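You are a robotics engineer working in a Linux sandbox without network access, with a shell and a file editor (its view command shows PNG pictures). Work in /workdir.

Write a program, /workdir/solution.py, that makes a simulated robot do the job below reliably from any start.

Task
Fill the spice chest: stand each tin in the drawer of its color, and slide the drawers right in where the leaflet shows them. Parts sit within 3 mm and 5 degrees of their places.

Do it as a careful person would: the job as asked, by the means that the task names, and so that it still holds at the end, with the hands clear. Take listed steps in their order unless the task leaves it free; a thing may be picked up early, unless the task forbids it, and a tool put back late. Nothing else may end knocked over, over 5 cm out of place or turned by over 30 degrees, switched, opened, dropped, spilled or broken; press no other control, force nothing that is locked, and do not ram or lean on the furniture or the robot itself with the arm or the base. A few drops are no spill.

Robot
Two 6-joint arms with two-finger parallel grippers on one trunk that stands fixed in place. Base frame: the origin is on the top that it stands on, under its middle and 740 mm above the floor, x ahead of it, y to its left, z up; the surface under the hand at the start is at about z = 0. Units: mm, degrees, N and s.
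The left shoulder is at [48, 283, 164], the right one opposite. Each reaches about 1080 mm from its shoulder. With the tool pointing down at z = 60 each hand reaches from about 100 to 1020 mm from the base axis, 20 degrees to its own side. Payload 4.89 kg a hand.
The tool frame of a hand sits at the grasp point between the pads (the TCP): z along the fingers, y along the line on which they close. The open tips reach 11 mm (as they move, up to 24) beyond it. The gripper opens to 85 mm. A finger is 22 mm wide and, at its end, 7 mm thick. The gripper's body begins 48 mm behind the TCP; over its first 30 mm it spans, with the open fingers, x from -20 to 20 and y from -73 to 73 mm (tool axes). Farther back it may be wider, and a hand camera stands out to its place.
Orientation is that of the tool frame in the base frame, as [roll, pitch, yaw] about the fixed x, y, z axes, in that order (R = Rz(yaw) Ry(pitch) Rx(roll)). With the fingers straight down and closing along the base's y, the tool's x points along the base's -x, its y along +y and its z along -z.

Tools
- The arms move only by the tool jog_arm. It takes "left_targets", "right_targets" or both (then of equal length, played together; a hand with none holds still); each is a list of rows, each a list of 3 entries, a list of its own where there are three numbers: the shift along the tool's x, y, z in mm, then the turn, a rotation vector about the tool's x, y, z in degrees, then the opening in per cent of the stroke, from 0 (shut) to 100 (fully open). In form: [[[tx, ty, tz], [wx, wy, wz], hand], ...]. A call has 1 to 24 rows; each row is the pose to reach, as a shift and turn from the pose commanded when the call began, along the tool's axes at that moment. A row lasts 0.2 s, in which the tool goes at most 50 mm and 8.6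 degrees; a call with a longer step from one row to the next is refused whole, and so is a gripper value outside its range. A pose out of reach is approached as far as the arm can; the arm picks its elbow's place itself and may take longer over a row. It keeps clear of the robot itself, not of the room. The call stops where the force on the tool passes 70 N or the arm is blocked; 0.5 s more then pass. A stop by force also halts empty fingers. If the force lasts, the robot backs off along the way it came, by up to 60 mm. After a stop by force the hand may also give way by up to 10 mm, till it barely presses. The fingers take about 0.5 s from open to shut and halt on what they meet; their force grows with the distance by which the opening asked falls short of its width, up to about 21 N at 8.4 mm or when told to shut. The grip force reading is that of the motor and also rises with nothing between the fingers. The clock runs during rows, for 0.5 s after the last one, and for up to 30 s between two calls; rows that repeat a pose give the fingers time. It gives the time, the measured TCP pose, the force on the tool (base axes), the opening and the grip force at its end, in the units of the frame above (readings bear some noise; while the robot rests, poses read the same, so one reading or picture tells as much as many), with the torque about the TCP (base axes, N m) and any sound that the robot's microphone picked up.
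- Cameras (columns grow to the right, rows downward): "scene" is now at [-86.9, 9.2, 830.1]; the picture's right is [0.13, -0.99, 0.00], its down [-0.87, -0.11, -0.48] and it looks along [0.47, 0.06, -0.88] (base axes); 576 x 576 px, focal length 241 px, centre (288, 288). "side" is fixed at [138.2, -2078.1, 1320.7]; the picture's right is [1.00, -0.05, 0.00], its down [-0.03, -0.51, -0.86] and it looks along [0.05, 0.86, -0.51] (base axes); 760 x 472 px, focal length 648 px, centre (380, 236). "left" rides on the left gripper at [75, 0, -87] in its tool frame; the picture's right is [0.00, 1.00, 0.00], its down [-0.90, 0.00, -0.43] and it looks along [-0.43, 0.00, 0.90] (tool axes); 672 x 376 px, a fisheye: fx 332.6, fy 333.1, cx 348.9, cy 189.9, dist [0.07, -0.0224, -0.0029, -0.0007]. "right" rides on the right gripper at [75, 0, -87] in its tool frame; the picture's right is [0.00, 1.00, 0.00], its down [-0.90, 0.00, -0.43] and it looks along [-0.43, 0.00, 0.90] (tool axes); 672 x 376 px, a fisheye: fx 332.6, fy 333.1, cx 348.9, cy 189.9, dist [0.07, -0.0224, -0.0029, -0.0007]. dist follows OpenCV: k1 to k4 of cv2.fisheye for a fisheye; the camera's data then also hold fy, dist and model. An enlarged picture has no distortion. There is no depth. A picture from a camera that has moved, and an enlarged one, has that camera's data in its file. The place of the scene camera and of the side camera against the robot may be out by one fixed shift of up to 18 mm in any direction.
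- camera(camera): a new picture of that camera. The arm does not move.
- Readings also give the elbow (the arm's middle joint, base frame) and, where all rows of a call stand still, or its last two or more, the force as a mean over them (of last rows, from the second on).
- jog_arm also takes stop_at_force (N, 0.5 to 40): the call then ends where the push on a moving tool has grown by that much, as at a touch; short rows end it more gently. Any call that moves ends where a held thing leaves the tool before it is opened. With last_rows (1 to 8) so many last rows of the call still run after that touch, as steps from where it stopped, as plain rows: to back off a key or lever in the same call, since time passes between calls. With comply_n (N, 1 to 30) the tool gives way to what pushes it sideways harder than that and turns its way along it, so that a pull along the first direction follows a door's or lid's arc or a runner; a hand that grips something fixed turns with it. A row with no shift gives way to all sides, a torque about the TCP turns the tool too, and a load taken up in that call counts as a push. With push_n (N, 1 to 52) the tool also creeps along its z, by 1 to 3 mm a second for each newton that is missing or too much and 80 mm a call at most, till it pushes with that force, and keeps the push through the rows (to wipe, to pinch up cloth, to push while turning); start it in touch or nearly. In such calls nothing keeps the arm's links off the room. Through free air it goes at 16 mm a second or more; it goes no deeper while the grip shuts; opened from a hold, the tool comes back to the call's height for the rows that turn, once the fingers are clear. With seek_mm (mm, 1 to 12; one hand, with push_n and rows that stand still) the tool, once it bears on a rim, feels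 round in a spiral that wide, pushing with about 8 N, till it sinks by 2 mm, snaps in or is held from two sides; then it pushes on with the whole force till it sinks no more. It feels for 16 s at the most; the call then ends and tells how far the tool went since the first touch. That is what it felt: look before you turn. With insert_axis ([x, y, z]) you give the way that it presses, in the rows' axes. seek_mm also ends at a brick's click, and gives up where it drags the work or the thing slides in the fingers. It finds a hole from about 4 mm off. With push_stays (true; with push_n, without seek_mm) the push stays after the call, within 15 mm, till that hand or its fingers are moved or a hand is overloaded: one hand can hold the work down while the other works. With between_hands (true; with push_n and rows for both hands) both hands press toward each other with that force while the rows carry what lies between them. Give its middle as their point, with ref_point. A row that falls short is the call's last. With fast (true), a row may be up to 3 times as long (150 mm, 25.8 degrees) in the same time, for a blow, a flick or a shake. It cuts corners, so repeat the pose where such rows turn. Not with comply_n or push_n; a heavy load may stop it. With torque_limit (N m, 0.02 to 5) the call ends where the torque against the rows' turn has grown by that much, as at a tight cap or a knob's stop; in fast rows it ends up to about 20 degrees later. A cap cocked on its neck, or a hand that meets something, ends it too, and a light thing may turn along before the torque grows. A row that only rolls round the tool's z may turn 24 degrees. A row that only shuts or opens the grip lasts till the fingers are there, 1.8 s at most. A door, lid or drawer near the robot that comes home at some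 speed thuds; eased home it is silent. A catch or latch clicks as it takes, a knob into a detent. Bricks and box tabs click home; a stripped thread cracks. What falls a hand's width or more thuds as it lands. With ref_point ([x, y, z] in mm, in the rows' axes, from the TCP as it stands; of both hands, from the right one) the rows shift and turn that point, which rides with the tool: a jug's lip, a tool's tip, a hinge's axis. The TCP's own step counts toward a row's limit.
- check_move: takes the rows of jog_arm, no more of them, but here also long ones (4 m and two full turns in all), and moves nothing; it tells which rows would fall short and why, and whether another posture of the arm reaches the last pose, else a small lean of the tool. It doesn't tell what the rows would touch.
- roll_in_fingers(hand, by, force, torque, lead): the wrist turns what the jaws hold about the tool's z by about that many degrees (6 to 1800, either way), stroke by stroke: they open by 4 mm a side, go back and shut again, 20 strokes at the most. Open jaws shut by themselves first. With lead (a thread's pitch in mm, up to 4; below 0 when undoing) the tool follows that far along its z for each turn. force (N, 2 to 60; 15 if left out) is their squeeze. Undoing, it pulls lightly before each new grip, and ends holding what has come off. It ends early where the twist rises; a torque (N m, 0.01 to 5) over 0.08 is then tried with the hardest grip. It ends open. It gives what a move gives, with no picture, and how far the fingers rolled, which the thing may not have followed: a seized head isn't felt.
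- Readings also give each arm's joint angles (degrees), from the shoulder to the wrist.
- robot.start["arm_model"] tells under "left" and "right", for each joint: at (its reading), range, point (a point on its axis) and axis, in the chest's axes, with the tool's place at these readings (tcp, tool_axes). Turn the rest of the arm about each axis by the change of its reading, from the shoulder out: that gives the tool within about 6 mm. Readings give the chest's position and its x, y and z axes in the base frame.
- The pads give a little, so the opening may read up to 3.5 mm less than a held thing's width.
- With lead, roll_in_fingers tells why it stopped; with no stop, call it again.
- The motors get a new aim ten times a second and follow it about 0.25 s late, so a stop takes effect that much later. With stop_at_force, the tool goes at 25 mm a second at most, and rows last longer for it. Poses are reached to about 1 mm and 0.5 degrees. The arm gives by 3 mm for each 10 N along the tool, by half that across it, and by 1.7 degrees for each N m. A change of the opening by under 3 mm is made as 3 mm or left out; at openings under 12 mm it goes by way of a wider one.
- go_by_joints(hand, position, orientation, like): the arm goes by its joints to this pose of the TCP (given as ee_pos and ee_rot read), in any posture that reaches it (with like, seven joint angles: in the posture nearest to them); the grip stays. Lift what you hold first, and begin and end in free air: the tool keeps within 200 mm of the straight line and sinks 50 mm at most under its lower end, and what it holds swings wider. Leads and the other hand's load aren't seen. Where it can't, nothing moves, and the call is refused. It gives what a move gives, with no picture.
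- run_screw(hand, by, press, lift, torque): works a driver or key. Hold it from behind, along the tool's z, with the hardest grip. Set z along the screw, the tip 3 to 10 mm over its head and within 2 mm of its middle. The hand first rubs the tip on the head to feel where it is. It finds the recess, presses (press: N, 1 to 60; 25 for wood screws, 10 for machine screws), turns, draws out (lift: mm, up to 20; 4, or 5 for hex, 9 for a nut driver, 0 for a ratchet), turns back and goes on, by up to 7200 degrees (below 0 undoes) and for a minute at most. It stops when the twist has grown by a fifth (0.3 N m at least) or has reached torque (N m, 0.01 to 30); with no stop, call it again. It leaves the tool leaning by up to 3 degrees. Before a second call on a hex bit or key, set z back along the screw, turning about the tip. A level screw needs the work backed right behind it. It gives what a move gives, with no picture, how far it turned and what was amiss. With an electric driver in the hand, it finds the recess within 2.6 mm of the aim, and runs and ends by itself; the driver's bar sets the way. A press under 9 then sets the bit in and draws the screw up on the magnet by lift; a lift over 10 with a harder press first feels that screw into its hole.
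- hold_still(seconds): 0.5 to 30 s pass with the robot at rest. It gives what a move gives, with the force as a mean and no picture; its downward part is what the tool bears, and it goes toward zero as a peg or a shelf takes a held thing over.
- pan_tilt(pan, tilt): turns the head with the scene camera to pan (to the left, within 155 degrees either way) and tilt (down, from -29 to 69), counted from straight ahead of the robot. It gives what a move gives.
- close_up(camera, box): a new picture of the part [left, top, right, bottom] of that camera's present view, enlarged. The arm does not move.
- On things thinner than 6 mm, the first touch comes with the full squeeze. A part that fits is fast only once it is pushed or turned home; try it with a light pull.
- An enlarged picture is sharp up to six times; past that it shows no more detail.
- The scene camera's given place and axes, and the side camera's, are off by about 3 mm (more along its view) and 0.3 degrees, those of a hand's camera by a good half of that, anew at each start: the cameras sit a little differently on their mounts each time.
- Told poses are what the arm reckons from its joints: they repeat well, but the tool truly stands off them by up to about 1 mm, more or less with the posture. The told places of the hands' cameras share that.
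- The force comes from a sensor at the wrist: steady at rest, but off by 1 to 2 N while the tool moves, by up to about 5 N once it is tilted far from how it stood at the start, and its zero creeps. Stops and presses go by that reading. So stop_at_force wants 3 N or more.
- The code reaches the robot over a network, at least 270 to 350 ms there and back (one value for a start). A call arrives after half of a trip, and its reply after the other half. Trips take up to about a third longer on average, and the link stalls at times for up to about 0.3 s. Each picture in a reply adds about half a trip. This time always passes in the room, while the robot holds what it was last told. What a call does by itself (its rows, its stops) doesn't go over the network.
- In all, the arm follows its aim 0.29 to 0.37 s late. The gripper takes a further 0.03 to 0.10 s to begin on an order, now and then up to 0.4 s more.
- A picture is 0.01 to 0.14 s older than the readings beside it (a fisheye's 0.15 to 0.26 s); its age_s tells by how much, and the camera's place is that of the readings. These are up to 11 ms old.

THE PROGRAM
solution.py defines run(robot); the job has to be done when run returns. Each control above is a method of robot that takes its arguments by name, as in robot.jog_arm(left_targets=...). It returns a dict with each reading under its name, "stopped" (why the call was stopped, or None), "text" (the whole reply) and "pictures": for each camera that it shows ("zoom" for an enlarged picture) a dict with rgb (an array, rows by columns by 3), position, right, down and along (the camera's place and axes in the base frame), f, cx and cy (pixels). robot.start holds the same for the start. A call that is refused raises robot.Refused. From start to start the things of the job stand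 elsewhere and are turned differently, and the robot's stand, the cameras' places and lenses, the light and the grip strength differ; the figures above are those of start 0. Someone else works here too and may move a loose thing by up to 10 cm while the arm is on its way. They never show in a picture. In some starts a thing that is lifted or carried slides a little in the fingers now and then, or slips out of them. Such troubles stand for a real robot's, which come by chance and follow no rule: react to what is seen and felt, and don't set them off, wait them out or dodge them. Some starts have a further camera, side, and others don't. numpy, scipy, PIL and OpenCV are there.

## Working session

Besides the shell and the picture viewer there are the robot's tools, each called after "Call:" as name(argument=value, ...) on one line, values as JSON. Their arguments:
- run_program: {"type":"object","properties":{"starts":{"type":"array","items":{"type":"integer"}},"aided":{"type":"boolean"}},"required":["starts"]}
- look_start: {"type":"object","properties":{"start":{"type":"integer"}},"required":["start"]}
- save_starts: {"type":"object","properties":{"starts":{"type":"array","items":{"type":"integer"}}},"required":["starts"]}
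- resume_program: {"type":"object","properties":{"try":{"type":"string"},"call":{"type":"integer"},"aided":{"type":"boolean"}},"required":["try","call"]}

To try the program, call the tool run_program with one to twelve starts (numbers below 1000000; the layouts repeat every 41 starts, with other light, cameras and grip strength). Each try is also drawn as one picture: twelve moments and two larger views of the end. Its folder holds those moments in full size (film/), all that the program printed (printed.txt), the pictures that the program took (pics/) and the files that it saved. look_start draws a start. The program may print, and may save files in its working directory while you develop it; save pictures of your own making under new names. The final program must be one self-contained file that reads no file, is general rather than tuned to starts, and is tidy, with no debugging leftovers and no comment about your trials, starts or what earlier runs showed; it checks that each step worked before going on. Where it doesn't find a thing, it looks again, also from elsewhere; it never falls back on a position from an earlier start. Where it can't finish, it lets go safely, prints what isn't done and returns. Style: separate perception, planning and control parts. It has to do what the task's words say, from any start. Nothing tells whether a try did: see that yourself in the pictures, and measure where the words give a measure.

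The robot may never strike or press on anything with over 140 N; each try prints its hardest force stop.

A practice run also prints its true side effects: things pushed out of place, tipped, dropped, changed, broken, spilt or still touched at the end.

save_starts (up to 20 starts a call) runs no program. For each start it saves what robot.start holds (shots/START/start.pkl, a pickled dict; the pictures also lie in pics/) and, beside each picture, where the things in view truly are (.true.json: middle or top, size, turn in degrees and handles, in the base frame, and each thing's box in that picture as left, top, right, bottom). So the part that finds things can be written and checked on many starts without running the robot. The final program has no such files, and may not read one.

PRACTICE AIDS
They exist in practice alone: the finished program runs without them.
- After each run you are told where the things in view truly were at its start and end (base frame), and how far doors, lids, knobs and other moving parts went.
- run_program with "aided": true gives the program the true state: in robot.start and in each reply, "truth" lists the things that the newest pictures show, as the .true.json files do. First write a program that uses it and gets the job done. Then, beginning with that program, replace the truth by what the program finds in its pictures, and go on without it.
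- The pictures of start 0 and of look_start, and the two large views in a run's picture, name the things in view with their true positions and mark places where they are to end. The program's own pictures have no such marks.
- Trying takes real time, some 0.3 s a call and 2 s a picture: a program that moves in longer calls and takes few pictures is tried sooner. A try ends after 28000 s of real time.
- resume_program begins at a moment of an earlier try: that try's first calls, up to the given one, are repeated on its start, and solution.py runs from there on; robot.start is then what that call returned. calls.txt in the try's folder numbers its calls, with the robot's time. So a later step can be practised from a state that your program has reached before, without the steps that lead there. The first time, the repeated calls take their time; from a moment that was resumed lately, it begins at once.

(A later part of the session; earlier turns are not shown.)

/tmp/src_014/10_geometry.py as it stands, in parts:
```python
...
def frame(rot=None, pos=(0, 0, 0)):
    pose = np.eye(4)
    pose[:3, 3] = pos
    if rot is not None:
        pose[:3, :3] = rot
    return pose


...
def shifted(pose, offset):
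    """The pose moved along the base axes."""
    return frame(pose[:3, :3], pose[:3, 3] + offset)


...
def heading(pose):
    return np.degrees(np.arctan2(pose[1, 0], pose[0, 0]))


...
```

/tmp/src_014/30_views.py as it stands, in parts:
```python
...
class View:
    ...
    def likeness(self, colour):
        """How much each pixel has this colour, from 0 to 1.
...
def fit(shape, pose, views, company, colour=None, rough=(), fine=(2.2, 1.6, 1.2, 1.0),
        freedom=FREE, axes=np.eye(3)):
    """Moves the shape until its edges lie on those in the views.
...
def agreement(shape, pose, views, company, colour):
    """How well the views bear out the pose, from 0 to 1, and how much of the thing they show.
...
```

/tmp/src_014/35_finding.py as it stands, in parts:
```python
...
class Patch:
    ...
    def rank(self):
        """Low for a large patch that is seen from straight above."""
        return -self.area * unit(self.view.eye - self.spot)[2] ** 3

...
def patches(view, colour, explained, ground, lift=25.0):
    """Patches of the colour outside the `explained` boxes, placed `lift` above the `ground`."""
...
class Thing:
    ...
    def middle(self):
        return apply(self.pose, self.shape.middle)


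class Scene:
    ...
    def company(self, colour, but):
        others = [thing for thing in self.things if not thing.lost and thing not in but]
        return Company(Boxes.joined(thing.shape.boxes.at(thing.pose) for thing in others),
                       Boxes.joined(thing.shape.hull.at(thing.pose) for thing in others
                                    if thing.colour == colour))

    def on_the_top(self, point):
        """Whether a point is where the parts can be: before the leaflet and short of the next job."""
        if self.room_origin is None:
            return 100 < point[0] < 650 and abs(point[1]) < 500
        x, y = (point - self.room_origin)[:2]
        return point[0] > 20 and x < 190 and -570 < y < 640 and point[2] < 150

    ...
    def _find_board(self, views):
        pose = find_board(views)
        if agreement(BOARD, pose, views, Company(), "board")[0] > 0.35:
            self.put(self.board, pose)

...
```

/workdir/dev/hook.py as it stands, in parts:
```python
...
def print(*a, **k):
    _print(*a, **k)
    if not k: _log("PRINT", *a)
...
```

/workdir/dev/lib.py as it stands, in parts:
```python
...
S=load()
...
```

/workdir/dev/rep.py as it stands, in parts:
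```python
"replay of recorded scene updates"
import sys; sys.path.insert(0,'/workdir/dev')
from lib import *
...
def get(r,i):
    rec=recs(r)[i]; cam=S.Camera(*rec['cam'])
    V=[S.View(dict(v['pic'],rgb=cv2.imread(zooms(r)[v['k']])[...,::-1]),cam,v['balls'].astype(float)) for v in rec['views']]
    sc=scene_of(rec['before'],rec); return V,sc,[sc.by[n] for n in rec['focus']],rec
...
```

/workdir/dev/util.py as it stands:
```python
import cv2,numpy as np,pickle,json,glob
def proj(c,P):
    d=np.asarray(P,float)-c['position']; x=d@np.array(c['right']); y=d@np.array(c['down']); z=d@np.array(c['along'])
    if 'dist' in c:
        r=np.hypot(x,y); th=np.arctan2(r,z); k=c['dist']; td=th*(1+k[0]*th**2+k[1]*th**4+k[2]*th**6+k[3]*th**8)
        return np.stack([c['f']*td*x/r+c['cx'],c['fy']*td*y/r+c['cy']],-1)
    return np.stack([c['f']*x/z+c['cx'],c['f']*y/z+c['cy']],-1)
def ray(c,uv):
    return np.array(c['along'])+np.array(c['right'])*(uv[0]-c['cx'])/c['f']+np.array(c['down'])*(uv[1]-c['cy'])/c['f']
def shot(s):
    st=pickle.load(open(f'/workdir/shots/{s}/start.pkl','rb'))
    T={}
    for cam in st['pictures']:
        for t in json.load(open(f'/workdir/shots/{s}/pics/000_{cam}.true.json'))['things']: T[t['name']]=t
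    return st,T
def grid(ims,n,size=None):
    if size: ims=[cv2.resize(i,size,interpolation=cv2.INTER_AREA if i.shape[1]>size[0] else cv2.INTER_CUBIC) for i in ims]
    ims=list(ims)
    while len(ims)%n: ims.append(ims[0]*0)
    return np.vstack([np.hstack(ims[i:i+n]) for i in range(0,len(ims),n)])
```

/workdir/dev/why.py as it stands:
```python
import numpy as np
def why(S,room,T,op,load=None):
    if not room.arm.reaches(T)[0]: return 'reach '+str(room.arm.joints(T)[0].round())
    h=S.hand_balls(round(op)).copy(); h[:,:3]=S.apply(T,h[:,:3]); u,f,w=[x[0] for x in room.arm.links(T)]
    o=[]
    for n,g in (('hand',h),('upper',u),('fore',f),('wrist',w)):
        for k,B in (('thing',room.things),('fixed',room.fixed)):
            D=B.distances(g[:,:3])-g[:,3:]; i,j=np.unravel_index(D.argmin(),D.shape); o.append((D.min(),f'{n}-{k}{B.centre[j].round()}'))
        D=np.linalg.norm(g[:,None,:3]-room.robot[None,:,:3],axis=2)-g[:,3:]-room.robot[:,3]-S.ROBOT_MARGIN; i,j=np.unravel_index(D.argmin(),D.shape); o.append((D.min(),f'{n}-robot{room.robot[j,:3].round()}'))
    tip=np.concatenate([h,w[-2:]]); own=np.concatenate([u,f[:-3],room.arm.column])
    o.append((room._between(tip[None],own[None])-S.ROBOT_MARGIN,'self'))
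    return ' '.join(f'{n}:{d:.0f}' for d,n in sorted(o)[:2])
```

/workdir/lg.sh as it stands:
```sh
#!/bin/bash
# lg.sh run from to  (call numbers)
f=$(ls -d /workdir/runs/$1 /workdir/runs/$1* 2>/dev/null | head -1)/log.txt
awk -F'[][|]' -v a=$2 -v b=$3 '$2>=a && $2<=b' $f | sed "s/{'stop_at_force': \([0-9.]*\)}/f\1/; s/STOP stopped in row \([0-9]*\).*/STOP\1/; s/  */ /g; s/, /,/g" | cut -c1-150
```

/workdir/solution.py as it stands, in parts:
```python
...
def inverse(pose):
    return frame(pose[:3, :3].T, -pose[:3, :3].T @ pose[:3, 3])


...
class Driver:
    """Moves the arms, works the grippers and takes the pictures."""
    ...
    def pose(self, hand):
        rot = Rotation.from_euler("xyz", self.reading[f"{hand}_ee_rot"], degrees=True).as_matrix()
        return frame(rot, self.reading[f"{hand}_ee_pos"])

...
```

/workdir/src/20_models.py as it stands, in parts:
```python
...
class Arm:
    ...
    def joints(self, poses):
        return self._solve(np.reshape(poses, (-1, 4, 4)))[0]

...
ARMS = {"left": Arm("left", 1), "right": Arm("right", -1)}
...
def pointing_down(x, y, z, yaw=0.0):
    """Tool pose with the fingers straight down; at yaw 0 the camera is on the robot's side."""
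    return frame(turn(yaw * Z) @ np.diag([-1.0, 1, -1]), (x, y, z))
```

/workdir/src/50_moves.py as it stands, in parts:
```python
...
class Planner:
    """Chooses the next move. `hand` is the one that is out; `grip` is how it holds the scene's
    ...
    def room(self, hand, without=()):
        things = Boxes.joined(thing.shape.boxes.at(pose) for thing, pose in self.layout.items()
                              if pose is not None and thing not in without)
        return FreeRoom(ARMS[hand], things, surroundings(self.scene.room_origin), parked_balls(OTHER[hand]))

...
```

View /workdir/runs/017_start28/film.png

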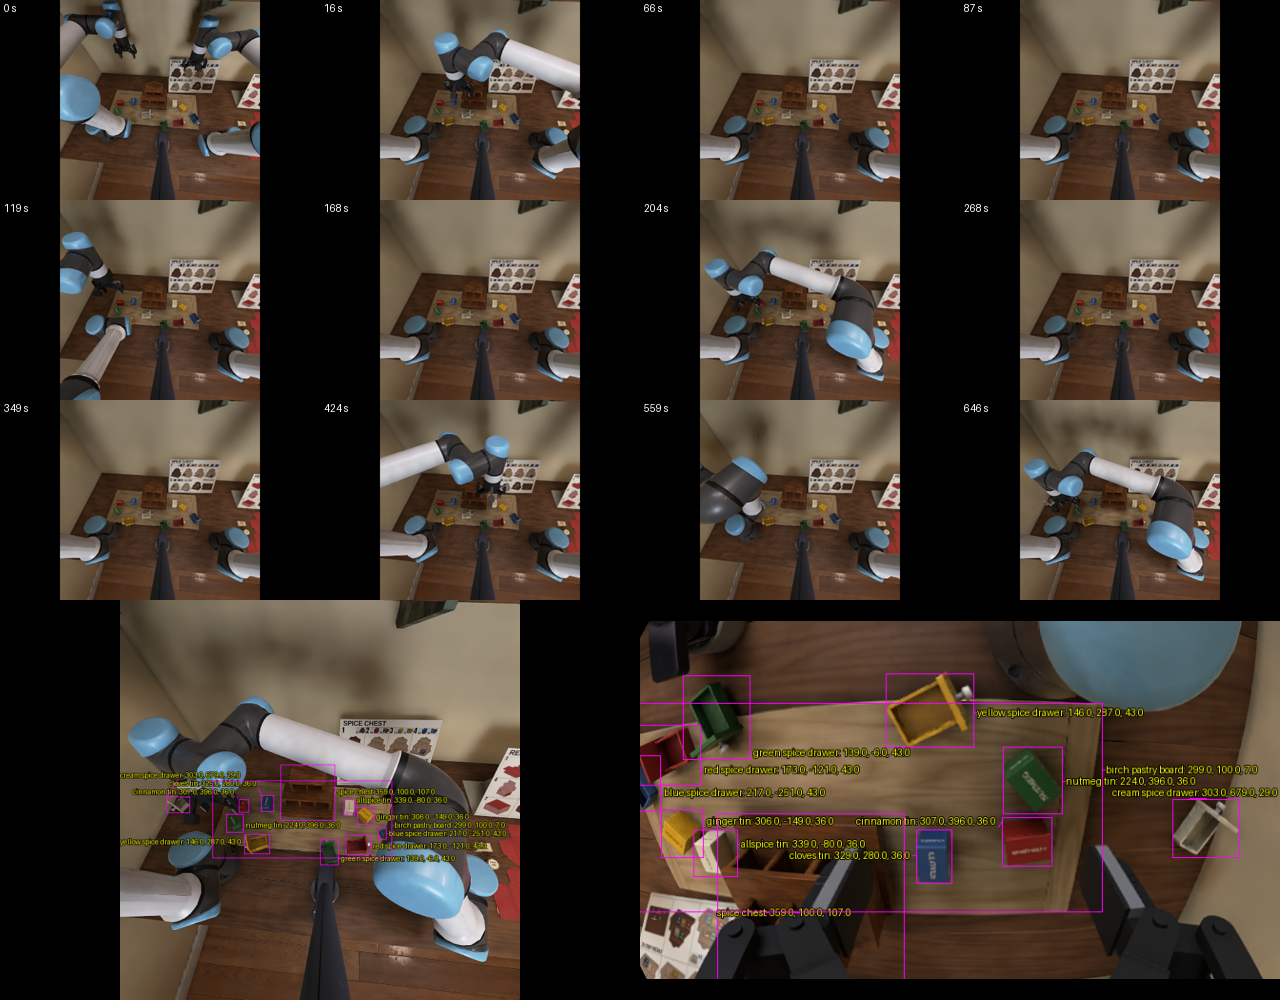

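```bash
cd /workdir; python3 dev/rep.py 017_start28 0; cat > /tmp/c.py <<'E'
import sys; sys.path.insert(0,'/workdir/dev')
from rep import *
V,sc,f,rec=get('017_start28',0)
sc._find_board(V); print('board',sc.board.lost,sc.board.middle.round(),S.heading(sc.board.pose))
found=[(i,p) for i,v in enumerate(V) for p in S.patches(v,'wood',S.NOTHING,S.NOTHING,lift=90)]
for i,p in found:
    if p.area>3000: print(i,p.spot.round(),round(p.area),round(p.radius),sc.on_the_top(p.spot),round(p.rank()))
co=sc.company('wood',but=[sc.chest])
for p in (rec['after']['chest'][0],S.frame(pos=(359-78,100,14))): print(p[:3,3].round(),S.agreement(S.CHEST,S.fit(S.CHEST,p,V,co,freedom=S.ON_ITS_BASE),V,co,'wood'))
cv2.imwrite('/tmp/o2.png',grid([np.dstack([(v.likeness('wood')*255).astype(np.uint8)]*3) for v in V],2))
E
python3 /tmp/c.py; ./lg.sh 017_start28 1 10000 | grep -nE "MOVE|STOP|PRINT|SOUND" | cut -c1-170 | tail -42
```

```text
board False [299. 100.   7.] 0.03521577551165459
0 [384.  72.  90.] 35584 120 True -12436
0 [ 350. -444.   89.] 5720 90 True -2145
1 [391. 105.  89.] 44976 127 True -21250
1 [ 369. -309.   89.] 5043 72 True -1658
2 [313. 435.  90.] 12706 154 True -4634
2 [392. 119.  89.] 53060 137 True -28453
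3 [248. 471.  89.] 49544 225 True -34883
3 [391. 132.  89.] 48768 173 True -19782
[294. 635.  14.] (np.float64(0.5507051470462608), np.float64(0.9289931425637765))
[281. 100.  14.] (np.float64(0.8467554624551867), np.float64(0.9876663936730677))
264:[188|522] jog l 8 [306.9,684.1,243.6] err [12.1,-50.7,143.0] 17.8 op 50.2 F [-2.0,-4.8,0.4] STOP3
265:[188|522] PRINT Cream drawer: the arm was stopped on its way: stopped in row 3 (left hand): the force on the tool passed its limit at 70 N (the readin
266:[188|522] MOVE cream drawer left -> [272.0,735.0,0.0] w49.8 c0.0 lean 0
267:[189|524] jog l 7 [307.2,684.9,237.8] err [12.4,-49.9,137.2] 17.4 op 50.2 F [-0.3,-0.2,-1.2] STOP3
268:[189|524] PRINT Cream drawer: the arm was stopped on its way: stopped in row 3 (left hand): the force on the tool passed its limit at 70 N (the readin
269:[189|524] MOVE cream drawer left -> [275.0,724.0,0.0] w49.8 c0.0 lean 0
270:[190|526] jog l 7 [307.2,686.7,227.5] err [12.6,-48.7,126.9] 12.2 op 50.2 F [-1.3,-1.2,-1.1] STOP3
271:[190|526] PRINT Cream drawer: the arm was stopped on its way: stopped in row 3 (left hand): the force on the tool passed its limit at 70 N (the readin
272:[190|526] MOVE cream drawer left -> [275.0,724.0,0.0] w49.8 c0.0 lean 0
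273:[191|528] jog l 7 [306.5,687.5,221.7] err [11.9,-47.9,121.1] 11.8 op 50.2 F [-0.9,-0.7,1.1] STOP3
274:[191|528] PRINT Cream drawer: the arm was stopped on its way: stopped in row 3 (left hand): the force on the tool passed its limit at 70 N (the readin
275:[191|528] MOVE cream drawer left -> [332.0,735.0,0.0] w49.8 c0.0 lean 0
276:[192|530] jog l 7 [311.5,689.8,209.8] err [-43.3,-45.1,109.2] 18.4 op 50.2 F [1.5,-1.9,-6.4] STOP3
277:[192|530] PRINT Cream drawer: the arm was stopped on its way: stopped in row 3 (left hand): the force on the tool passed its limit at 70 N (the readin
278:[192|530] MOVE cream drawer left -> [332.0,735.0,0.0] w49.8 c0.0 lean 0
279:[193|533] jog l 6 [313.5,690.2,206.3] err [-41.3,-44.7,105.7] 17.8 op 50.2 F [-1.5,0.4,-0.6] STOP3
280:[193|533] PRINT Cream drawer: the arm was stopped on its way: stopped in row 3 (left hand): the force on the tool passed its limit at 70 N (the readin
281:[193|533] MOVE cream drawer left -> [275.0,745.0,0.0] w49.8 c0.0 lean 0
282:[194|535] jog l 9 [312.5,691.3,202.3] err [17.9,-42.9,101.7] 45.2 op 50.2 F [1.2,3.9,-4.7] STOP3
283:[194|535] PRINT Cream drawer: the arm was stopped on its way: stopped in row 3 (left hand): the force on the tool passed its limit at 70 N (the readin
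284:[194|535] MOVE cream drawer left -> [275.0,745.0,0.0] w49.8 c0.0 lean 0
285:[195|537] jog l 8 [310.5,691.0,197.2] err [15.9,-43.2,96.6] 42.5 op 50.2 F [-4.2,-5.0,-2.6] STOP3
286:[195|537] PRINT Cream drawer: the arm was stopped on its way: stopped in row 3 (left hand): the force on the tool passed its limit at 70 N (the readin
287:[195|537] MOVE cream drawer left -> [212.0,735.0,0.0] w49.8 c0.0 lean 0
288:[196|539] jog l 7 [309.7,691.2,195.1] err [74.9,-43.5,94.5] 13.1 op 50.2 F [-0.2,0.4,-0.5] STOP2
289:[196|539] PRINT Cream drawer: the arm was stopped on its way: stopped in row 2 (left hand): the force on the tool passed its limit at 70 N (the readin
290:[196|539] MOVE cream drawer left -> [212.0,735.0,0.0] w49.8 c0.0 lean 0
291:[197|541] jog l 7 [304.1,691.1,189.6] err [69.3,-43.6,89.0] 13.3 op 50.2 F [-0.3,-4.6,0.5] STOP3
292:[197|541] PRINT Cream drawer: the arm was stopped on its way: stopped in row 3 (left hand): the force on the tool passed its limit at 70 N (the readin
293:[197|541] MOVE cream drawer left -> [272.0,795.0,0.0] w49.8 c0.0 lean 0
294:[198|542] jog l 7 [304.7,694.0,187.7] err [10.1,-100.8,87.1] 13.4 op 50.2 F [-0.5,0.0,-0.7] STOP2
295:[198|542] PRINT Cream drawer: the arm was stopped on its way: stopped in row 2 (left hand): the force on the tool passed its limit at 70 N (the readin
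296:[198|542] MOVE cream drawer left -> [272.0,795.0,0.0] w49.8 c0.0 lean 0
297:[199|544] jog l 7 [303.4,699.0,179.4] err [8.8,-95.8,78.8] 16.2 op 39.9 F [0.2,-8.4,-1.3] STOP4
298:[200|551] SOUND heard: thud
300:[200|551] PRINT Cream drawer: the cream drawer slipped out of the fingers.
303:[202|561] PRINT Looking: the arm was stopped on its way: the arm fell short.
356:[237|645] PRINT The cream drawer was not found.
357:[237|645] PRINT The cream tin was not found.
358:[237|645] PRINT No way was found to go on with the cream drawer.
359:[237|645] PRINT Gave up: there is no free way for the arm.
360:[237|645] PRINT Not done: red,yellow,blue,green,cream.
```

View /tmp/o.png

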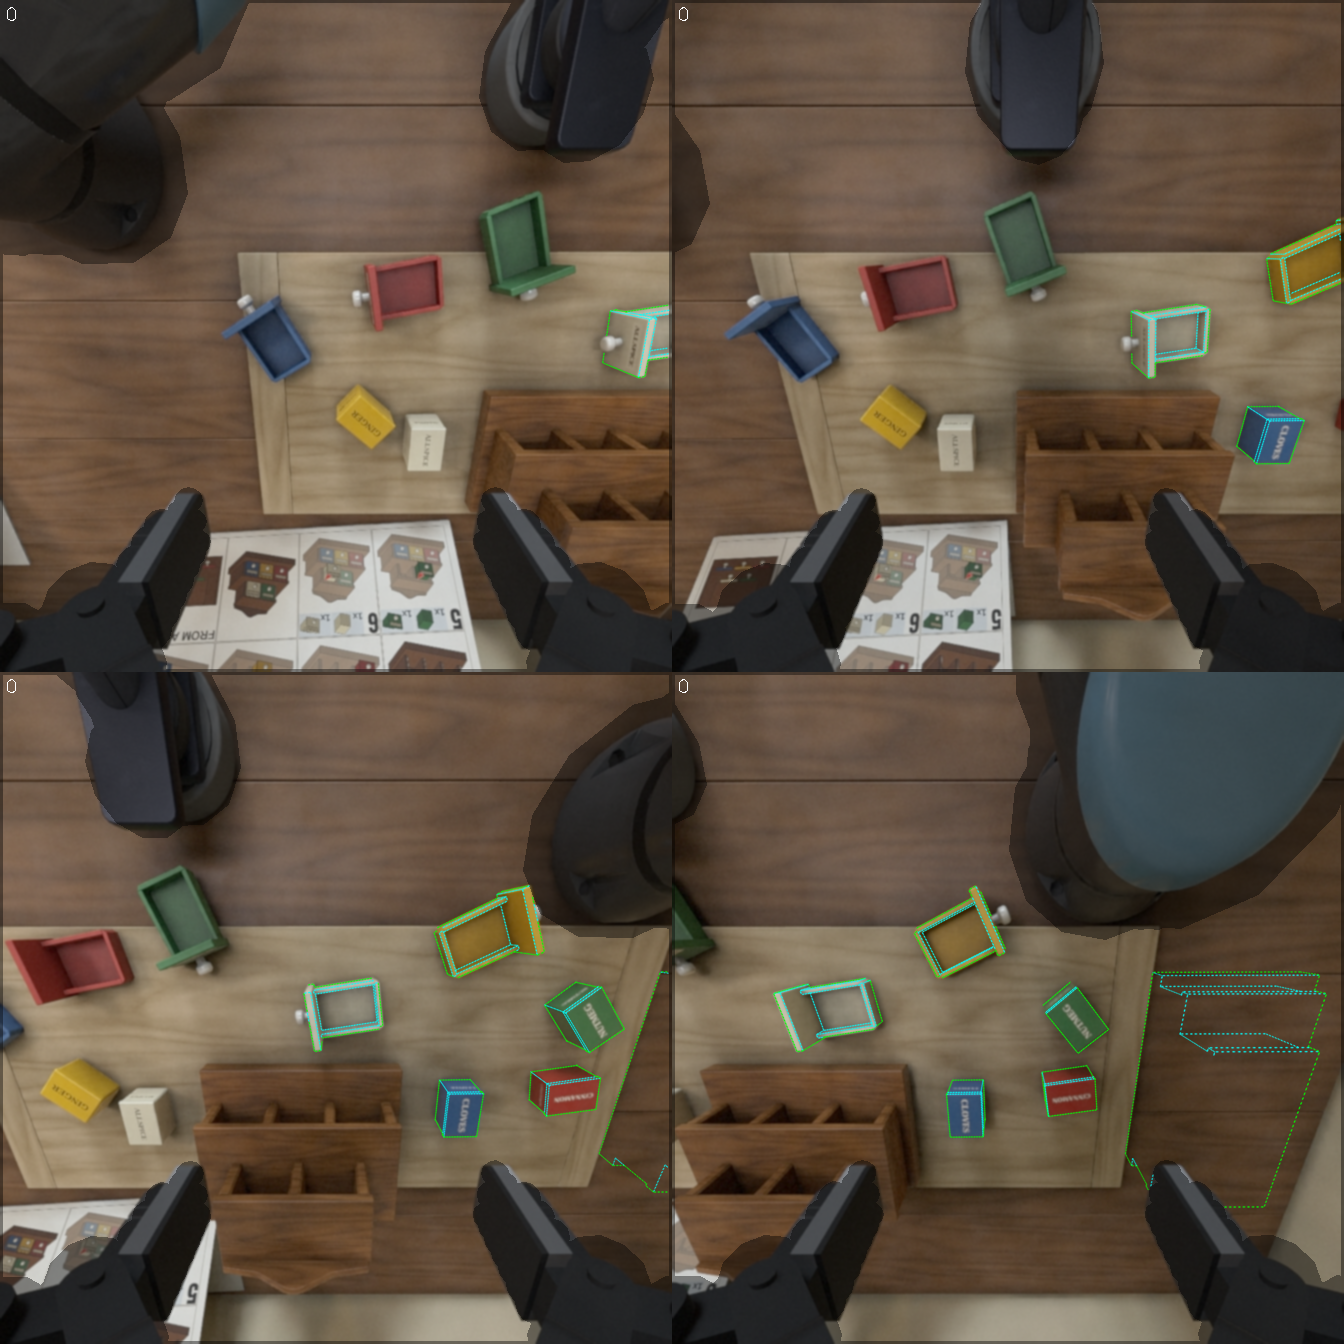

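```bash
cd /workdir; a=$(grep -n "MOVE green tin" runs/017_start20/log.txt | head -1 | sed 's/.*\[\([0-9]*\)|.*/\1/'); ./lg.sh 017_start20 $a $((a+48)) | cut -c1-150 | grep -v "cream\|yellow"
```

```text
[209|462] LOOK #43 1.7s held=None
[209|462] chest q0.84 [410.0,150.0,107.0] d [0.0,0.2,-0.0] 0.2 err [0.9,-0.2,-0.0] yaw 0.2 tilt 0.0/0
[209|462] blue drawer q0.95 [391.0,86.0,70.0] d [0.4,-0.5,-0.0] 0.0 err [-0.0,-0.4,-0.5] yaw 0.1 tilt 0.0/0
[209|462] MOVE green tin right -> green drawer w38.0 c1 lean 0
[210|466] jog r 2 [344.9,86.2,157.0] err [-0.1,0.0,0.0] 0.0 op 56.3 F [0.2,-0.1,0.7] 
[211|471] jog r 21 [231.2,442.9,131.3] err [2.8,-7.0,0.2] 2.6 op 56.3 F [0.2,-0.1,1.1] 
[211|471] PRINT Green tin: the arm was stopped on its way: the arm fell short.
[211|471] MOVE green tin right -> green drawer w38.0 c1 lean 0
[212|473] jog r 1 [231.3,443.9,131.6] err [2.9,-6.0,0.5] 2.6 op 56.3 F [0.2,0.0,0.7] 
[212|473] PRINT Green tin: the arm was stopped on its way: the arm fell short.
[212|473] MOVE green tin right -> green drawer w38.0 c1 lean 0
[213|477] jog r 16 [122.6,-50.8,459.4] err [2.6,-0.8,-0.6] 0.4 op 56.3 F [0.4,0.3,0.5] 
[214|481] jog r 16 [226.7,440.4,134.6] err [-1.7,-9.5,3.5] 1.6 op 56.3 F [0.3,-0.4,1.0] 
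[214|481] PRINT Green tin: the arm was stopped on its way: the arm fell short.
[214|481] MOVE green tin right -> green drawer w38.0 c1 lean 0
[215|483] jog r 1 [226.4,441.2,134.9] err [-2.0,-8.7,3.8] 1.6 op 56.3 F [0.4,-0.2,0.9] 
[215|483] PRINT Green tin: the arm was stopped on its way: the arm fell short.
[215|483] MOVE green tin right -> green drawer w38.0 c9 lean 0
[215|483] PRINT Green tin: there is no free way for the arm.
[215|483] MOVE green tin right -> green drawer w38.0 c9 lean 0
[215|483] PRINT Green tin: there is no free way for the arm.
[215|483] MOVE green tin right -> green drawer w38.0 c9 lean 0
[216|485] jog r 2 [226.2,441.7,149.3] err [-0.2,0.5,-15.7] 0.5 op 56.3 F [0.1,-0.7,0.4] 
[216|485] PRINT Green tin: the arm was stopped on its way: the arm fell short.
[216|485] MOVE green tin right -> green drawer w38.0 c9 lean 0
[217|487] jog r 2 [226.3,441.1,165.1] err [0.1,-0.6,0.1] 0.0 op 56.3 F [0.3,0.8,0.0] 
[218|493] jog r 24 [235.6,445.3,165.9] err [0.2,0.7,0.9] 0.2 op 56.3 F [-0.6,-0.7,0.1] 
[219|495] jog r 5 [235.6,444.2,130.5] err [-0.2,-0.6,-0.6] 0.2 op 56.3 F [-0.3,-0.3,0.8] 
[220|495] LOOK #44 0.1s held=None
[220|495] green tin q0.89 [229.0,451.0,36.0] d [0.5,0.7,-0.0] 0.0 err [0.9,0.6,-0.0] yaw 0.2 tilt 0.0/0
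[221|497] jog r 2 [236.8,445.8,120.9] err [0.5,0.3,-0.2] 0.6 op 56.3 F [-0.5,-0.2,0.7] 
[222|500] jog r 17 [236.2,445.4,78.1] err [-0.1,-0.1,17.0] 0.2 op 56.3 F [0.0,-0.2,1.1] f6 
[223|502] jog r 5 [236.1,445.8,148.0] err [-0.2,0.3,-0.1] 0.0 op 56.3 F [-0.7,-0.8,0.3] 
[223|502] PRINT Green tin: the fingers met something on their way down to the green tin.
[223|502] MOVE green tin right -> green drawer w38.0 c9 lean 0
[223|502] PRINT Green tin: there is no free way for the arm.
[223|502] MOVE green tin right -> green drawer w38.0 c9 lean 0
[223|502] PRINT Green tin: there is no free way for the arm.
[223|502] MOVE green tin right -> green drawer w38.0 c9 lean 0
[224|508] jog r 15 [150.2,-60.7,380.4] err [0.2,-0.7,0.4] 0.3 op 56.3 F [0.5,-0.2,1.0] 
[225|512] jog r 15 [235.0,444.8,128.7] err [-1.3,-0.7,-2.4] 0.4 op 56.3 F [0.2,-0.6,0.6] 
[226|512] LOOK #45 0.4s held=None
[226|512] green tin q0.85 [228.0,450.0,36.0] d [-1.0,-0.5,-0.0] 0.8 err [-0.0,0.1,-0.0] yaw -0.6 tilt 0.0/0
[227|514] jog r 1 [235.3,444.7,121.6] err [0.0,-0.2,0.5] 0.3 op 56.3 F [-0.3,0.0,1.3] 
[228|518] jog r 17 [235.7,445.0,77.6] err [0.4,0.1,16.5] 0.3 op 56.3 F [0.2,-0.5,1.2] f6 
[229|520] jog r 5 [235.7,445.2,148.2] err [-0.1,0.4,0.6] 0.0 op 56.3 F [-0.1,0.1,0.6] 
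[229|520] PRINT Green tin: the fingers met something on their way down to the green tin.
[229|520] MOVE green tin right -> green drawer w38.0 c9 lean 0
[230|521] jog r 2 [235.7,445.1,130.5] err [0.4,0.2,-0.6] 0.5 op 56.3 F [-0.5,-0.1,1.1] 
[231|521] LOOK #46 0.4s held=None
[231|521] green tin q0.85 [228.0,450.0,36.0] d [-0.0,-0.2,-0.0] 0.1 err [-0.1,-0.1,-0.0] yaw -0.6 tilt 0.0/0
[232|524] jog r 2 [234.4,444.6,121.3] err [-0.9,-0.1,0.2] 0.3 op 56.3 F [0.6,0.0,1.2] 
[233|528] jog r 17 [235.5,444.8,63.9] err [0.2,0.1,2.8] 0.3 op 56.3 F [0.3,-0.7,0.7] f6 
[234|530] jog r 2 [235.4,444.9,64.3] err [-0.1,0.1,0.4] 0.1 op 38.0 F [0.1,-0.1,1.2] 
[235|532] jog r 6 [235.5,444.6,137.1] err [0.2,-0.1,0.0] 0.3 op 38.0 F [-0.5,0.1,-0.6] 
[236|534] jog r 19 [235.2,444.7,154.1] err [49.8,335.8,8.9] 36.0 op 38.0 F [-0.2,-0.4,-0.2] 
[236|534] PRINT Green tin: the arm was stopped on its way: the arm fell short.
[236|534] MOVE green tin right -> green drawer w38.0 c0.0 lean 0
[237|538] jog r 16 [186.2,109.2,144.8] err [0.8,0.3,-0.4] 0.4 op 38.0 F [0.5,0.0,0.5] 
[238|538] LOOK #47 0.1s held=green tin
[238|538] green drawer q0.88 [132.0,109.0,28.0] d [-0.1,0.2,0.0] 0.0 err [-0.3,-0.1,-0.5] yaw 0.2 tilt 0.0/0
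[238|538] green tin q0.90 [178.0,109.0,116.0] d [0.5,-0.1,-0.4] 1.4 err [0.7,-0.4,0.1] yaw 0.4 tilt 1.1/0
[239|541] jog r 4 [148.8,108.3,128.0] err [-0.3,-0.7,0.3] 0.7 op 38.0 F [-0.2,-0.4,-0.1] 
[240|544] jog r 11 [149.1,109.2,82.6] err [-0.0,0.2,-0.1] 0.4 op 38.0 F [0.3,-0.9,1.0] f6 
[241|544] LOOK #48 0.1s held=green tin
[241|544] green tin q0.92 [142.0,108.0,53.0] d [-0.1,0.0,-0.4] 0.7 err [0.5,-0.5,-0.8] yaw -0.1 tilt 0.7/1
[242|546] jog r 1 [149.4,109.3,83.4] err [0.6,0.3,0.2] 0.4 op 38.0 F [-0.2,-0.6,0.6] 
[243|550] jog r 15 [149.1,109.3,56.1] err [0.3,0.3,4.7] 0.4 op 38.0 F [-0.3,-0.6,1.7] f4 STOP14
[244|551] jog r 2 [149.1,109.3,56.1] err [0.0,0.0,0.0] 0.1 op 56.0 F [-0.4,-0.9,1.2] 
[245|553] jog r 5 [146.3,108.4,126.1] err [-0.2,-0.6,0.0] 0.1 op 56.0 F [0.7,-0.2,-0.5] 
[246|553] LOOK #49 0.3s held=None
[246|553] green drawer q0.85 [131.0,109.0,28.0] d [-0.3,-0.1,-0.0] 0.1 err [-0.6,-0.2,-0.5] yaw 0.3 tilt 0.0/0
[246|553] green tin q0.76 [141.0,109.0,26.0] d [-0.5,-0.1,-0.7] 0.4 err [0.2,0.2,-0.0] yaw 0.3 tilt 0.0/0
[246|553] MOVE green drawer right -> chest w49.8 c0 lean 0
[247|556] jog r 2 [146.4,108.6,125.9] err [0.1,0.2,-0.2] 0.6 op 84.7 F [0.3,-0.4,-0.4] 
[248|558] jog r 8 [384.8,179.9,221.5] err [-0.1,-1.6,1.3] 0.2 op 84.7 F [-0.1,-0.3,1.5] 
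[249|558] LOOK #50 0.2s held=None
[249|558] chest q0.79 [410.0,150.0,107.0] d [-0.4,-0.2,-0.0] 0.1 err [0.5,-0.4,-0.0] yaw 0.1 tilt 0.0/0
[250|561] jog r 2 [384.7,179.9,221.3] err [-0.1,0.0,-0.2] 0.2 op 67.9 F [-0.1,-0.3,1.5] 
[251|563] jog r 9 [133.4,108.6,94.2] err [0.4,-0.2,-0.0] 0.1 op 67.9 F [-0.8,0.2,1.6] 
[252|563] LOOK #51 0.4s held=None
[252|563] green drawer q0.88 [132.0,109.0,28.0] d [0.2,0.2,-0.0] 0.2 err [-0.4,0.0,-0.5] yaw 0.1 tilt 0.0/0
[252|563] green tin q0.87 [141.0,109.0,26.0] d [-0.4,0.1,-0.0] 0.2 err [-0.2,0.3,-0.0] yaw 0.1 tilt 0.0/0
[253|566] jog r 2 [133.6,108.8,84.1] err [0.4,-0.2,-0.1] 0.3 op 67.9 F [-0.8,-0.1,1.5] 
[254|570] jog r 17 [132.7,109.4,24.1] err [-0.5,0.4,-0.1] 0.6 op 67.9 F [0.1,-0.5,0.9] f6 
[255|573] jog r 2 [132.8,109.3,24.5] err [0.1,-0.1,0.4] 0.3 op 49.9 F [0.0,-0.4,0.6] 
[256|575] jog r 6 [133.3,108.9,100.2] err [0.1,-0.1,-0.0] 0.3 op 49.9 F [0.5,-0.6,-0.3] 
[257|578] jog r 11 [359.7,181.5,197.9] err [0.3,0.2,-1.8] 0.4 op 49.9 F [-0.2,0.0,-0.5] 
```

```bash
cd /workdir; a=$(grep "did not come down" runs/017_start17/log.txt | head -1 | sed 's/.*\[\([0-9]*\)|.*/\1/'); ./lg.sh 017_start17 $((a-16)) $((a+12)) | cut -c1-150
```

```text
[326|733] jog l 5 [231.3,14.8,109.5] err [0.1,-0.9,0.1] 0.1 op 67.9 F [0.5,-0.8,0.1] 
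[327|733] LOOK #65 0.7s held=None
[327|733] cream drawer q0.75 [230.0,18.0,42.0] d [-0.8,-0.0,-0.7] 0.3 err [-0.9,-0.2,-0.5] yaw -0.2 tilt 0.0/0
[327|733] MOVE cream tin left -> cream drawer w38.0 c1 lean 0
[328|736] jog l 2 [231.2,14.9,109.3] err [-0.1,0.1,-0.2] 0.1 op 56.0 F [0.8,-0.8,-0.4] 
[329|740] jog l 16 [388.6,-180.1,130.4] err [0.2,0.4,-0.7] 0.4 op 56.0 F [0.7,-0.5,-0.1] 
[330|740] LOOK #66 0.3s held=None
[330|740] cream tin q0.87 [389.0,-180.0,36.0] d [0.6,0.3,0.0] 0.2 err [0.1,-0.2,-0.0] yaw -0.1 tilt 0.0/0
[331|742] jog l 2 [389.3,-180.1,121.6] err [0.2,0.1,0.5] 0.3 op 56.0 F [-0.1,-0.7,-0.6] 
[332|747] jog l 17 [389.2,-180.3,60.9] err [0.1,-0.1,-0.2] 0.3 op 56.0 F [0.7,-0.9,-0.2] f6 
[333|748] jog l 2 [389.3,-180.3,61.0] err [0.1,0.0,0.1] 0.0 op 38.1 F [0.1,-1.4,0.2] 
[334|751] jog l 6 [388.5,-180.4,137.3] err [-0.6,-0.2,0.2] 0.4 op 38.1 F [0.7,-0.9,-0.6] 
[335|755] jog l 14 [229.7,-27.6,156.2] err [-0.3,-0.6,0.1] 0.3 op 38.1 F [0.1,-0.5,-1.3] 
[336|755] LOOK #67 1.0s held=cream tin
[336|755] cream drawer q0.84 [230.0,17.0,42.0] d [0.1,-0.4,0.0] 0.1 err [-0.8,-0.6,-0.5] yaw -0.1 tilt 0.0/0
[336|755] cream tin q0.65 [229.0,-28.0,131.0] d [-0.1,-0.1,-0.2] 0.3 err [-0.5,0.0,-0.4] yaw -0.1 tilt 0.7/0
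[337|758] jog l 4 [230.3,7.7,137.7] err [-0.0,0.1,-0.2] 0.1 op 38.1 F [1.0,-0.7,-0.8] 
[338|761] jog l 11 [230.2,7.6,92.5] err [-0.1,0.0,-0.4] 0.2 op 38.1 F [0.4,-0.4,-0.7] f6 
[339|761] LOOK #68 0.6s held=cream tin
[339|761] cream tin q0.69 [230.0,7.0,67.0] d [0.0,-0.2,0.0] 0.3 err [-0.3,-0.6,-0.7] yaw -0.1 tilt 0.4/1
[340|764] jog l 1 [230.0,7.7,93.3] err [-0.3,-0.2,0.4] 0.1 op 38.1 F [-0.1,-0.3,-1.1] 
[341|767] jog l 15 [230.6,7.4,70.4] err [0.3,-0.5,9.3] 0.3 op 38.1 F [0.2,-1.5,0.4] f4 STOP13
[342|771] jog l 12 [230.1,8.7,137.9] err [-0.2,1.1,-0.0] 0.1 op 38.1 F [0.4,-0.7,-0.9] 
[342|771] PRINT Cream tin: the cream tin did not come down as far as it should.
[342|771] MOVE cream tin left -> cream drawer w38.0 c0.0 lean 0
[343|772] jog l 3 [230.3,-27.8,156.0] err [0.1,-0.7,-0.2] 0.2 op 38.1 F [0.0,-0.2,-1.2] 
[344|772] LOOK #69 1.4s held=cream tin
[344|772] cream drawer q0.80 [230.0,18.0,42.0] d [0.1,0.2,0.0] 0.1 err [-0.7,-0.4,-0.5] yaw -0.2 tilt 0.0/0
[344|772] cream tin q0.70 [230.0,-28.0,125.0] d [-0.0,-0.6,-6.5] 0.2 err [0.0,-1.4,-1.2] yaw -0.1 tilt 0.4/0
[345|776] jog l 4 [230.7,8.9,144.5] err [0.3,0.4,0.1] 0.5 op 38.1 F [0.2,-0.7,-1.0] 
[346|779] jog l 11 [230.4,8.6,99.8] err [0.0,0.1,0.4] 0.3 op 38.1 F [0.3,-0.4,-0.9] f6 
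[347|779] LOOK #70 0.6s held=cream tin
[347|779] cream tin q0.67 [230.0,8.0,69.0] d [0.0,0.0,0.3] 0.1 err [0.1,-1.0,-0.5] yaw -0.1 tilt 0.2/0
[348|782] jog l 1 [230.3,7.9,98.5] err [-0.0,-0.5,-0.6] 0.3 op 38.1 F [0.4,-0.3,-1.1] 
[349|786] jog l 15 [230.4,8.2,70.5] err [0.1,-0.2,3.2] 0.2 op 38.1 F [0.2,-0.3,0.4] f4 STOP15
[350|787] jog l 2 [230.4,8.2,70.5] err [0.0,0.0,0.0] 0.1 op 56.3 F [0.2,-0.4,-0.5] 
[351|789] jog l 5 [230.2,8.7,140.3] err [0.2,0.6,-0.2] 0.0 op 56.3 F [0.4,-0.6,-0.9] 
[352|789] LOOK #71 0.4s held=None
[352|789] cream drawer q0.82 [230.0,18.0,42.0] d [-0.3,0.1,0.0] 0.1 err [-1.0,-0.3,-0.5] yaw -0.3 tilt 0.0/0
[352|789] cream tin q0.72 [230.0,8.0,40.0] d [-0.8,0.0,0.8] 0.3 err [-1.4,-1.3,-0.0] yaw -0.3 tilt 0.0/0
[352|789] MOVE cream drawer left -> chest w49.8 c0 lean 0
[353|792] jog l 2 [230.2,8.8,140.1] err [0.0,0.1,-0.2] 0.0 op 85.0 F [0.9,-0.6,-0.4] 
[354|796] jog l 14 [384.5,-32.8,220.4] err [-0.3,-0.3,0.2] 0.3 op 85.0 F [-0.1,-0.4,-0.6] 
```

```bash
cd /workdir; cat > /tmp/c.py <<'E'
import sys; sys.path.insert(0,'/workdir/dev')
from rep import *
from why import why
for i in (44,45,46):
    V,sc,f,rec=get('017_start20',i); T=V[0].tool; room=S.Planner(sc,'right').room('right',without=sc.things)
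    print(i,T[:3,3].round(),S.ARMS['right'].joints(T).round())
    for z in (T[2,3],100,78,64):
        P=S.shifted(T,(z-T[2,3])*S.Z); print('  ',z,why(S,room,P,56))
E
python3 /tmp/c.py; sed -n 212,216p runs/017_start20/calls.txt | cut -c1-300; ls runs/017_start20 | head
```

```text
44 [237. 445. 131.] [[ 70.  64.  23.  87.  90. -75.]]
212 472.6 s jog_arm
213 477.2 s jog_arm
214 481.4 s jog_arm
215 482.8 s jog_arm
216 485.3 s jog_arm
calls.txt
film
film.png
log.txt
pics
printed.txt
solution.py
updates.pklTraceback (most recent call last):
  File "/tmp/c.py", line 8, in <module>
    P=S.shifted(T,(z-T[2,3])*S.Z); print('  ',z,why(S,room,P,56))
                                                ~~~^^^^^^^^^^^^^
  File "/workdir/dev/why.py", line 8, in why
    D=B.distances(g[:,:3])-g[:,3:]; i,j=np.unravel_index(D.argmin(),D.shape); o.append((D.min(),f'{n}-{k}{B.centre[j].round()}'))
                                                         ~~~~~~~~^^
ValueError: attempt to get argmin of an empty sequence
```

```bash
cd /workdir; sed -i 's/without=sc.things/without=sc.parts/' /tmp/c.py; python3 /tmp/c.py
```

```text
44 [237. 445. 131.] [[ 70.  64.  23.  87.  90. -75.]]
   130.567322531566 upper-fixed[  631. -1145.    36.]:21 fore-robot[-57.   0. 327.]:25
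   100 upper-fixed[  631. -1145.    36.]:21 fore-robot[-57.   0. 327.]:25
   78 upper-fixed[  631. -1145.    36.]:21 fore-robot[-57.   0. 327.]:25
   64 upper-fixed[  631. -1145.    36.]:21 fore-robot[-57.   0. 327.]:25
45 [235. 445. 129.] [[ 70.  64.  23.  87.  90. 105.]]
   128.5239710294054 hand-robot[ 60. 420. 174.]:20 upper-fixed[  631. -1145.    36.]:21
   100 hand-robot[ 60. 420. 174.]:12 upper-fixed[  631. -1145.    36.]:21
   78 hand-robot[ 60. 420. 174.]:9 upper-fixed[  631. -1145.    36.]:21
   64 hand-robot[ 60. 420. 174.]:10 upper-fixed[  631. -1145.    36.]:21
46 [235. 445. 130.] [[ 70.  64.  22.  86.  90. 106.]]
   130.38298971952196 upper-fixed[  631. -1145.    36.]:21 hand-robot[ 60. 420. 174.]:22
   100 hand-robot[ 60. 420. 174.]:13 upper-fixed[  631. -1145.    36.]:21
   78 hand-robot[ 60. 420. 174.]:10 upper-fixed[  631. -1145.    36.]:21
   64 hand-robot[ 60. 420. 174.]:11 upper-fixed[  631. -1145.    36.]:21
```

```bash
cd /workdir; cat > /tmp/c.py <<'E'
import sys,re; sys.path.insert(0,'/workdir/dev')
from lib import *
rows=[]
for f in sorted(glob.glob('/workdir/runs/01[2-7]_*/log.txt')):
    for l in open(f):
        m=re.search(r'jog (\w) (\d+) (\[.*?\]) err (\[.*?\])',l)
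        if m and 'STOP' not in l:
            p,e=np.array(eval(m[3])),np.array(eval(m[4])); arm=S.ARMS['left' if m[1]=='l' else 'right']
            rows.append((arm.joints(S.pointing_down(*p))[0,2],np.linalg.norm(e),f[14:26],l[:70]))
for lo,hi in ((0,20),(20,24),(24,28),(28,32),(32,36),(36,42),(42,50),(50,170)):
    e=np.array([r[1] for r in rows if lo<=r[0]<hi]); print(lo,hi,len(e),len(e) and (np.percentile(e,[50,90]).round(1),(e>6).sum()))
for r in rows:
    if r[1]>6 and 'start20' not in r[2]: print(round(r[0]),r[2],r[3])
E
python3 /tmp/c.py
```

```text
0 20 13 (array([0.9, 1.5]), np.int64(1))
20 24 37 (array([0.9, 2.5]), np.int64(1))
24 28 78 (array([1.2, 4. ]), np.int64(4))
28 32 17 (array([0.6, 8. ]), np.int64(2))
32 36 81 (array([0.5, 1.3]), np.int64(0))
36 42 45 (array([0.5, 1. ]), np.int64(0))
42 50 61 (array([0.6, 1.1]), np.int64(0))
50 170 7913 (array([0.5, 1.1]), np.int64(7))
84 014_start1/l [151|334]    jog r 17 [134.8, 281.5, 48.3] err [0.2, -0.6, 24.1] 0.2 o
84 014_start1/l [160|352]    jog r 17 [134.4, 282.0, 48.8] err [-0.1, -0.2, 24.6] 0.2 
84 014_start1/l [166|368]    jog r 17 [134.6, 282.1, 48.8] err [-0.8, -0.1, 24.6] 0.2 
84 014_start1/l [171|378]    jog r 17 [135.1, 282.2, 49.0] err [-0.2, -0.2, 24.8] 0.4 
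130 017_start28/ [200|551]    jog l 2 [303.7, 695.2, 173.9] err [0.3, -3.8, -5.5] 0.8 o
131 017_start28/ [201|559]    jog l 2 [304.1, 688.4, 168.2] err [0.4, -6.8, -5.7] 0.5 o
118 017_start28/ [202|561]    jog l 5 [321.5, 665.6, 270.2] err [-0.6, 12.7, 10.2] 0.5 
```

```bash
cd /workdir; cat src/*.py > solution.py; cat >> solution.py <<'E'

def run(robot):
    d = Driver(robot); T = d.pose("right"); print(robot.start["text"][:420]); print(T.round(2)[:3].tolist(), robot.start["right_joint angles"], robot.start["left_joint angles"], robot.start["right_elbow"])
    for off in ((0, 0, -70), (0, 30, 0), (0, 0, 60), (-30, 0, 0), (30, 0, 0), (30, 0, -70), (0, -30, -70)):
        s = inverse(T) @ shifted(T, off)
        print(off, robot.check_move(right_targets=[[s[:3, 3].tolist(), [0, 0, 0], 66.0]])["text"][:230])
E
```

```text
(no output)
```

Call:
resume_program(try="017_start20", call=222)

```text
start 20: the program ran to its end; ended at 503 s after 7 calls; force stops 0; side effects: none; picture: runs/018_start20/film.png
truly, at the start (base frame, mm): red spice drawer middle [155.0, -34.0, 34.0], turned 180.0 degrees; cinnamon tin middle [348.0, 432.0, 36.0], turned -45.0 degrees; yellow spice drawer middle [246.0, 340.0, 43.0], turned -90.0 degrees; ginger tin middle [381.0, -128.0, 36.0], turned -46.0 degrees; blue spice drawer middle [248.0, -189.0, 43.0], turned 142.0 degrees; cloves tin middle [346.0, 320.0, 36.0], turned 58.0 degrees; green spice drawer middle [254.0, 54.0, 43.0], turned -149.0 degrees; nutmeg tin middle [228.0, 450.0, 36.0], turned -125.0 degrees; cream spice drawer middle [153.0, 248.0, 29.0], turned -167.0 degrees; allspice tin middle [389.0, -30.0, 36.0], turned -90.0 degrees; spice chest leaflet middle [626.0, -196.0, 133.0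], turned -90.0 degrees; spice chest middle [409.0, 150.0, 107.0], turned -90.0 degrees; birch pastry board middle [349.0, 150.0, 7.0], turned -90.0 degrees
truly, at the end (base frame, mm): red spice drawer middle [391.0, 212.0, 71.0], turned -90.0 degrees; cinnamon tin middle [399.0, 212.0, 68.0], turned -90.0 degrees; yellow spice drawer middle [391.0, 149.0, 71.0], turned -90.0 degrees; ginger tin middle [400.0, 149.0, 68.0], turned -91.0 degrees; blue spice drawer middle [391.0, 86.0, 71.0], turned -90.0 degrees; cloves tin middle [400.0, 86.0, 68.0], turned 89.0 degrees; green spice drawer middle [132.0, 109.0, 29.0], turned -90.0 degrees; nutmeg tin middle [228.0, 450.0, 36.0], turned -125.0 degrees; cream spice drawer middle [153.0, 248.0, 29.0], turned -167.0 degrees; allspice tin middle [389.0, -30.0, 36.0], turned -90.0 degrees; birch pastry board middle [349.0, 150.0, 7.0], turned -90.0 degrees; spice chest middle [409.0, 150.0, 107.0], turned -90.0 degrees
truly, parts that move: red gift box left inner wall turns from 90 (shut) to 0 (open) degrees: 0 at the start, 0 to 0 on the way, 0 at the end
time_s: 500.4
left_ee_pos: [0.3, 189.8, 714.7]
left_ee_rot: [-180.0, -0.1, 110.2]
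left_ft_force: [0.5, 0.2, -0.5]
left_torque: [-0.03, 0.08, -0.02]
left_gripper_width: 85.3
left_finger_force: 0.1
left_joint angles: [70.3, -4.6, 0.0, 24.2, 19.5, 90.0, 0.5]
left_elbow: [42.0, 449.9, 588.0]
right_ee_pos: [236.0, 445.5, 77.9]
right_ee_rot: [179.9, 0.0, -35.0]
right_ft_force: [0.0, -0.2, 1.1]
right_torque: [0.04, 0.0, 0.0
[[0.82, -0.57, -0.0, 236.0], [-0.57, -0.82, -0.0, 445.5], [0.0, 0.0, -1.0, 77.9]] [69.8, 64.2, 0.0, 30.0, 94.0, 90.0, -75.3] [70.3, -4.6, 0.0, 24.2, 19.5, 90.0, 0.5] [186.0, -59.0, 348.8]
(0, 0, -70) right hand would fall short: row 1 (row 1: the arm would meet the robot's body; short by 42.0 mm and 0.0 degrees; no clear posture reaches the last pose from here; it does with the tool turned by [12.0, -9.0, 0.0] degrees about th
(0, 30, 0) right hand would fall short: row 1 (row 1: the arm would meet the robot's body; short by 29.0 mm and 0.0 degrees; no clear posture reaches the last pose from here; it does with the tool turned by [15.0, 3.0, 0.0] degrees about the
(0, 0, 60) every row is in reach
(-30, 0, 0) right hand would fall short: row 1 (row 1: the arm would meet the robot's body; short by 28.0 mm and 0.0 degrees; no clear posture reaches the last pose from here; it does with the tool turned by [12.0, -9.0, 0.0] degrees about th
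(30, 0, 0) every row is in reach
(30, 0, -70) every row is in reach
(0, -30, -70) every row is in reach
```

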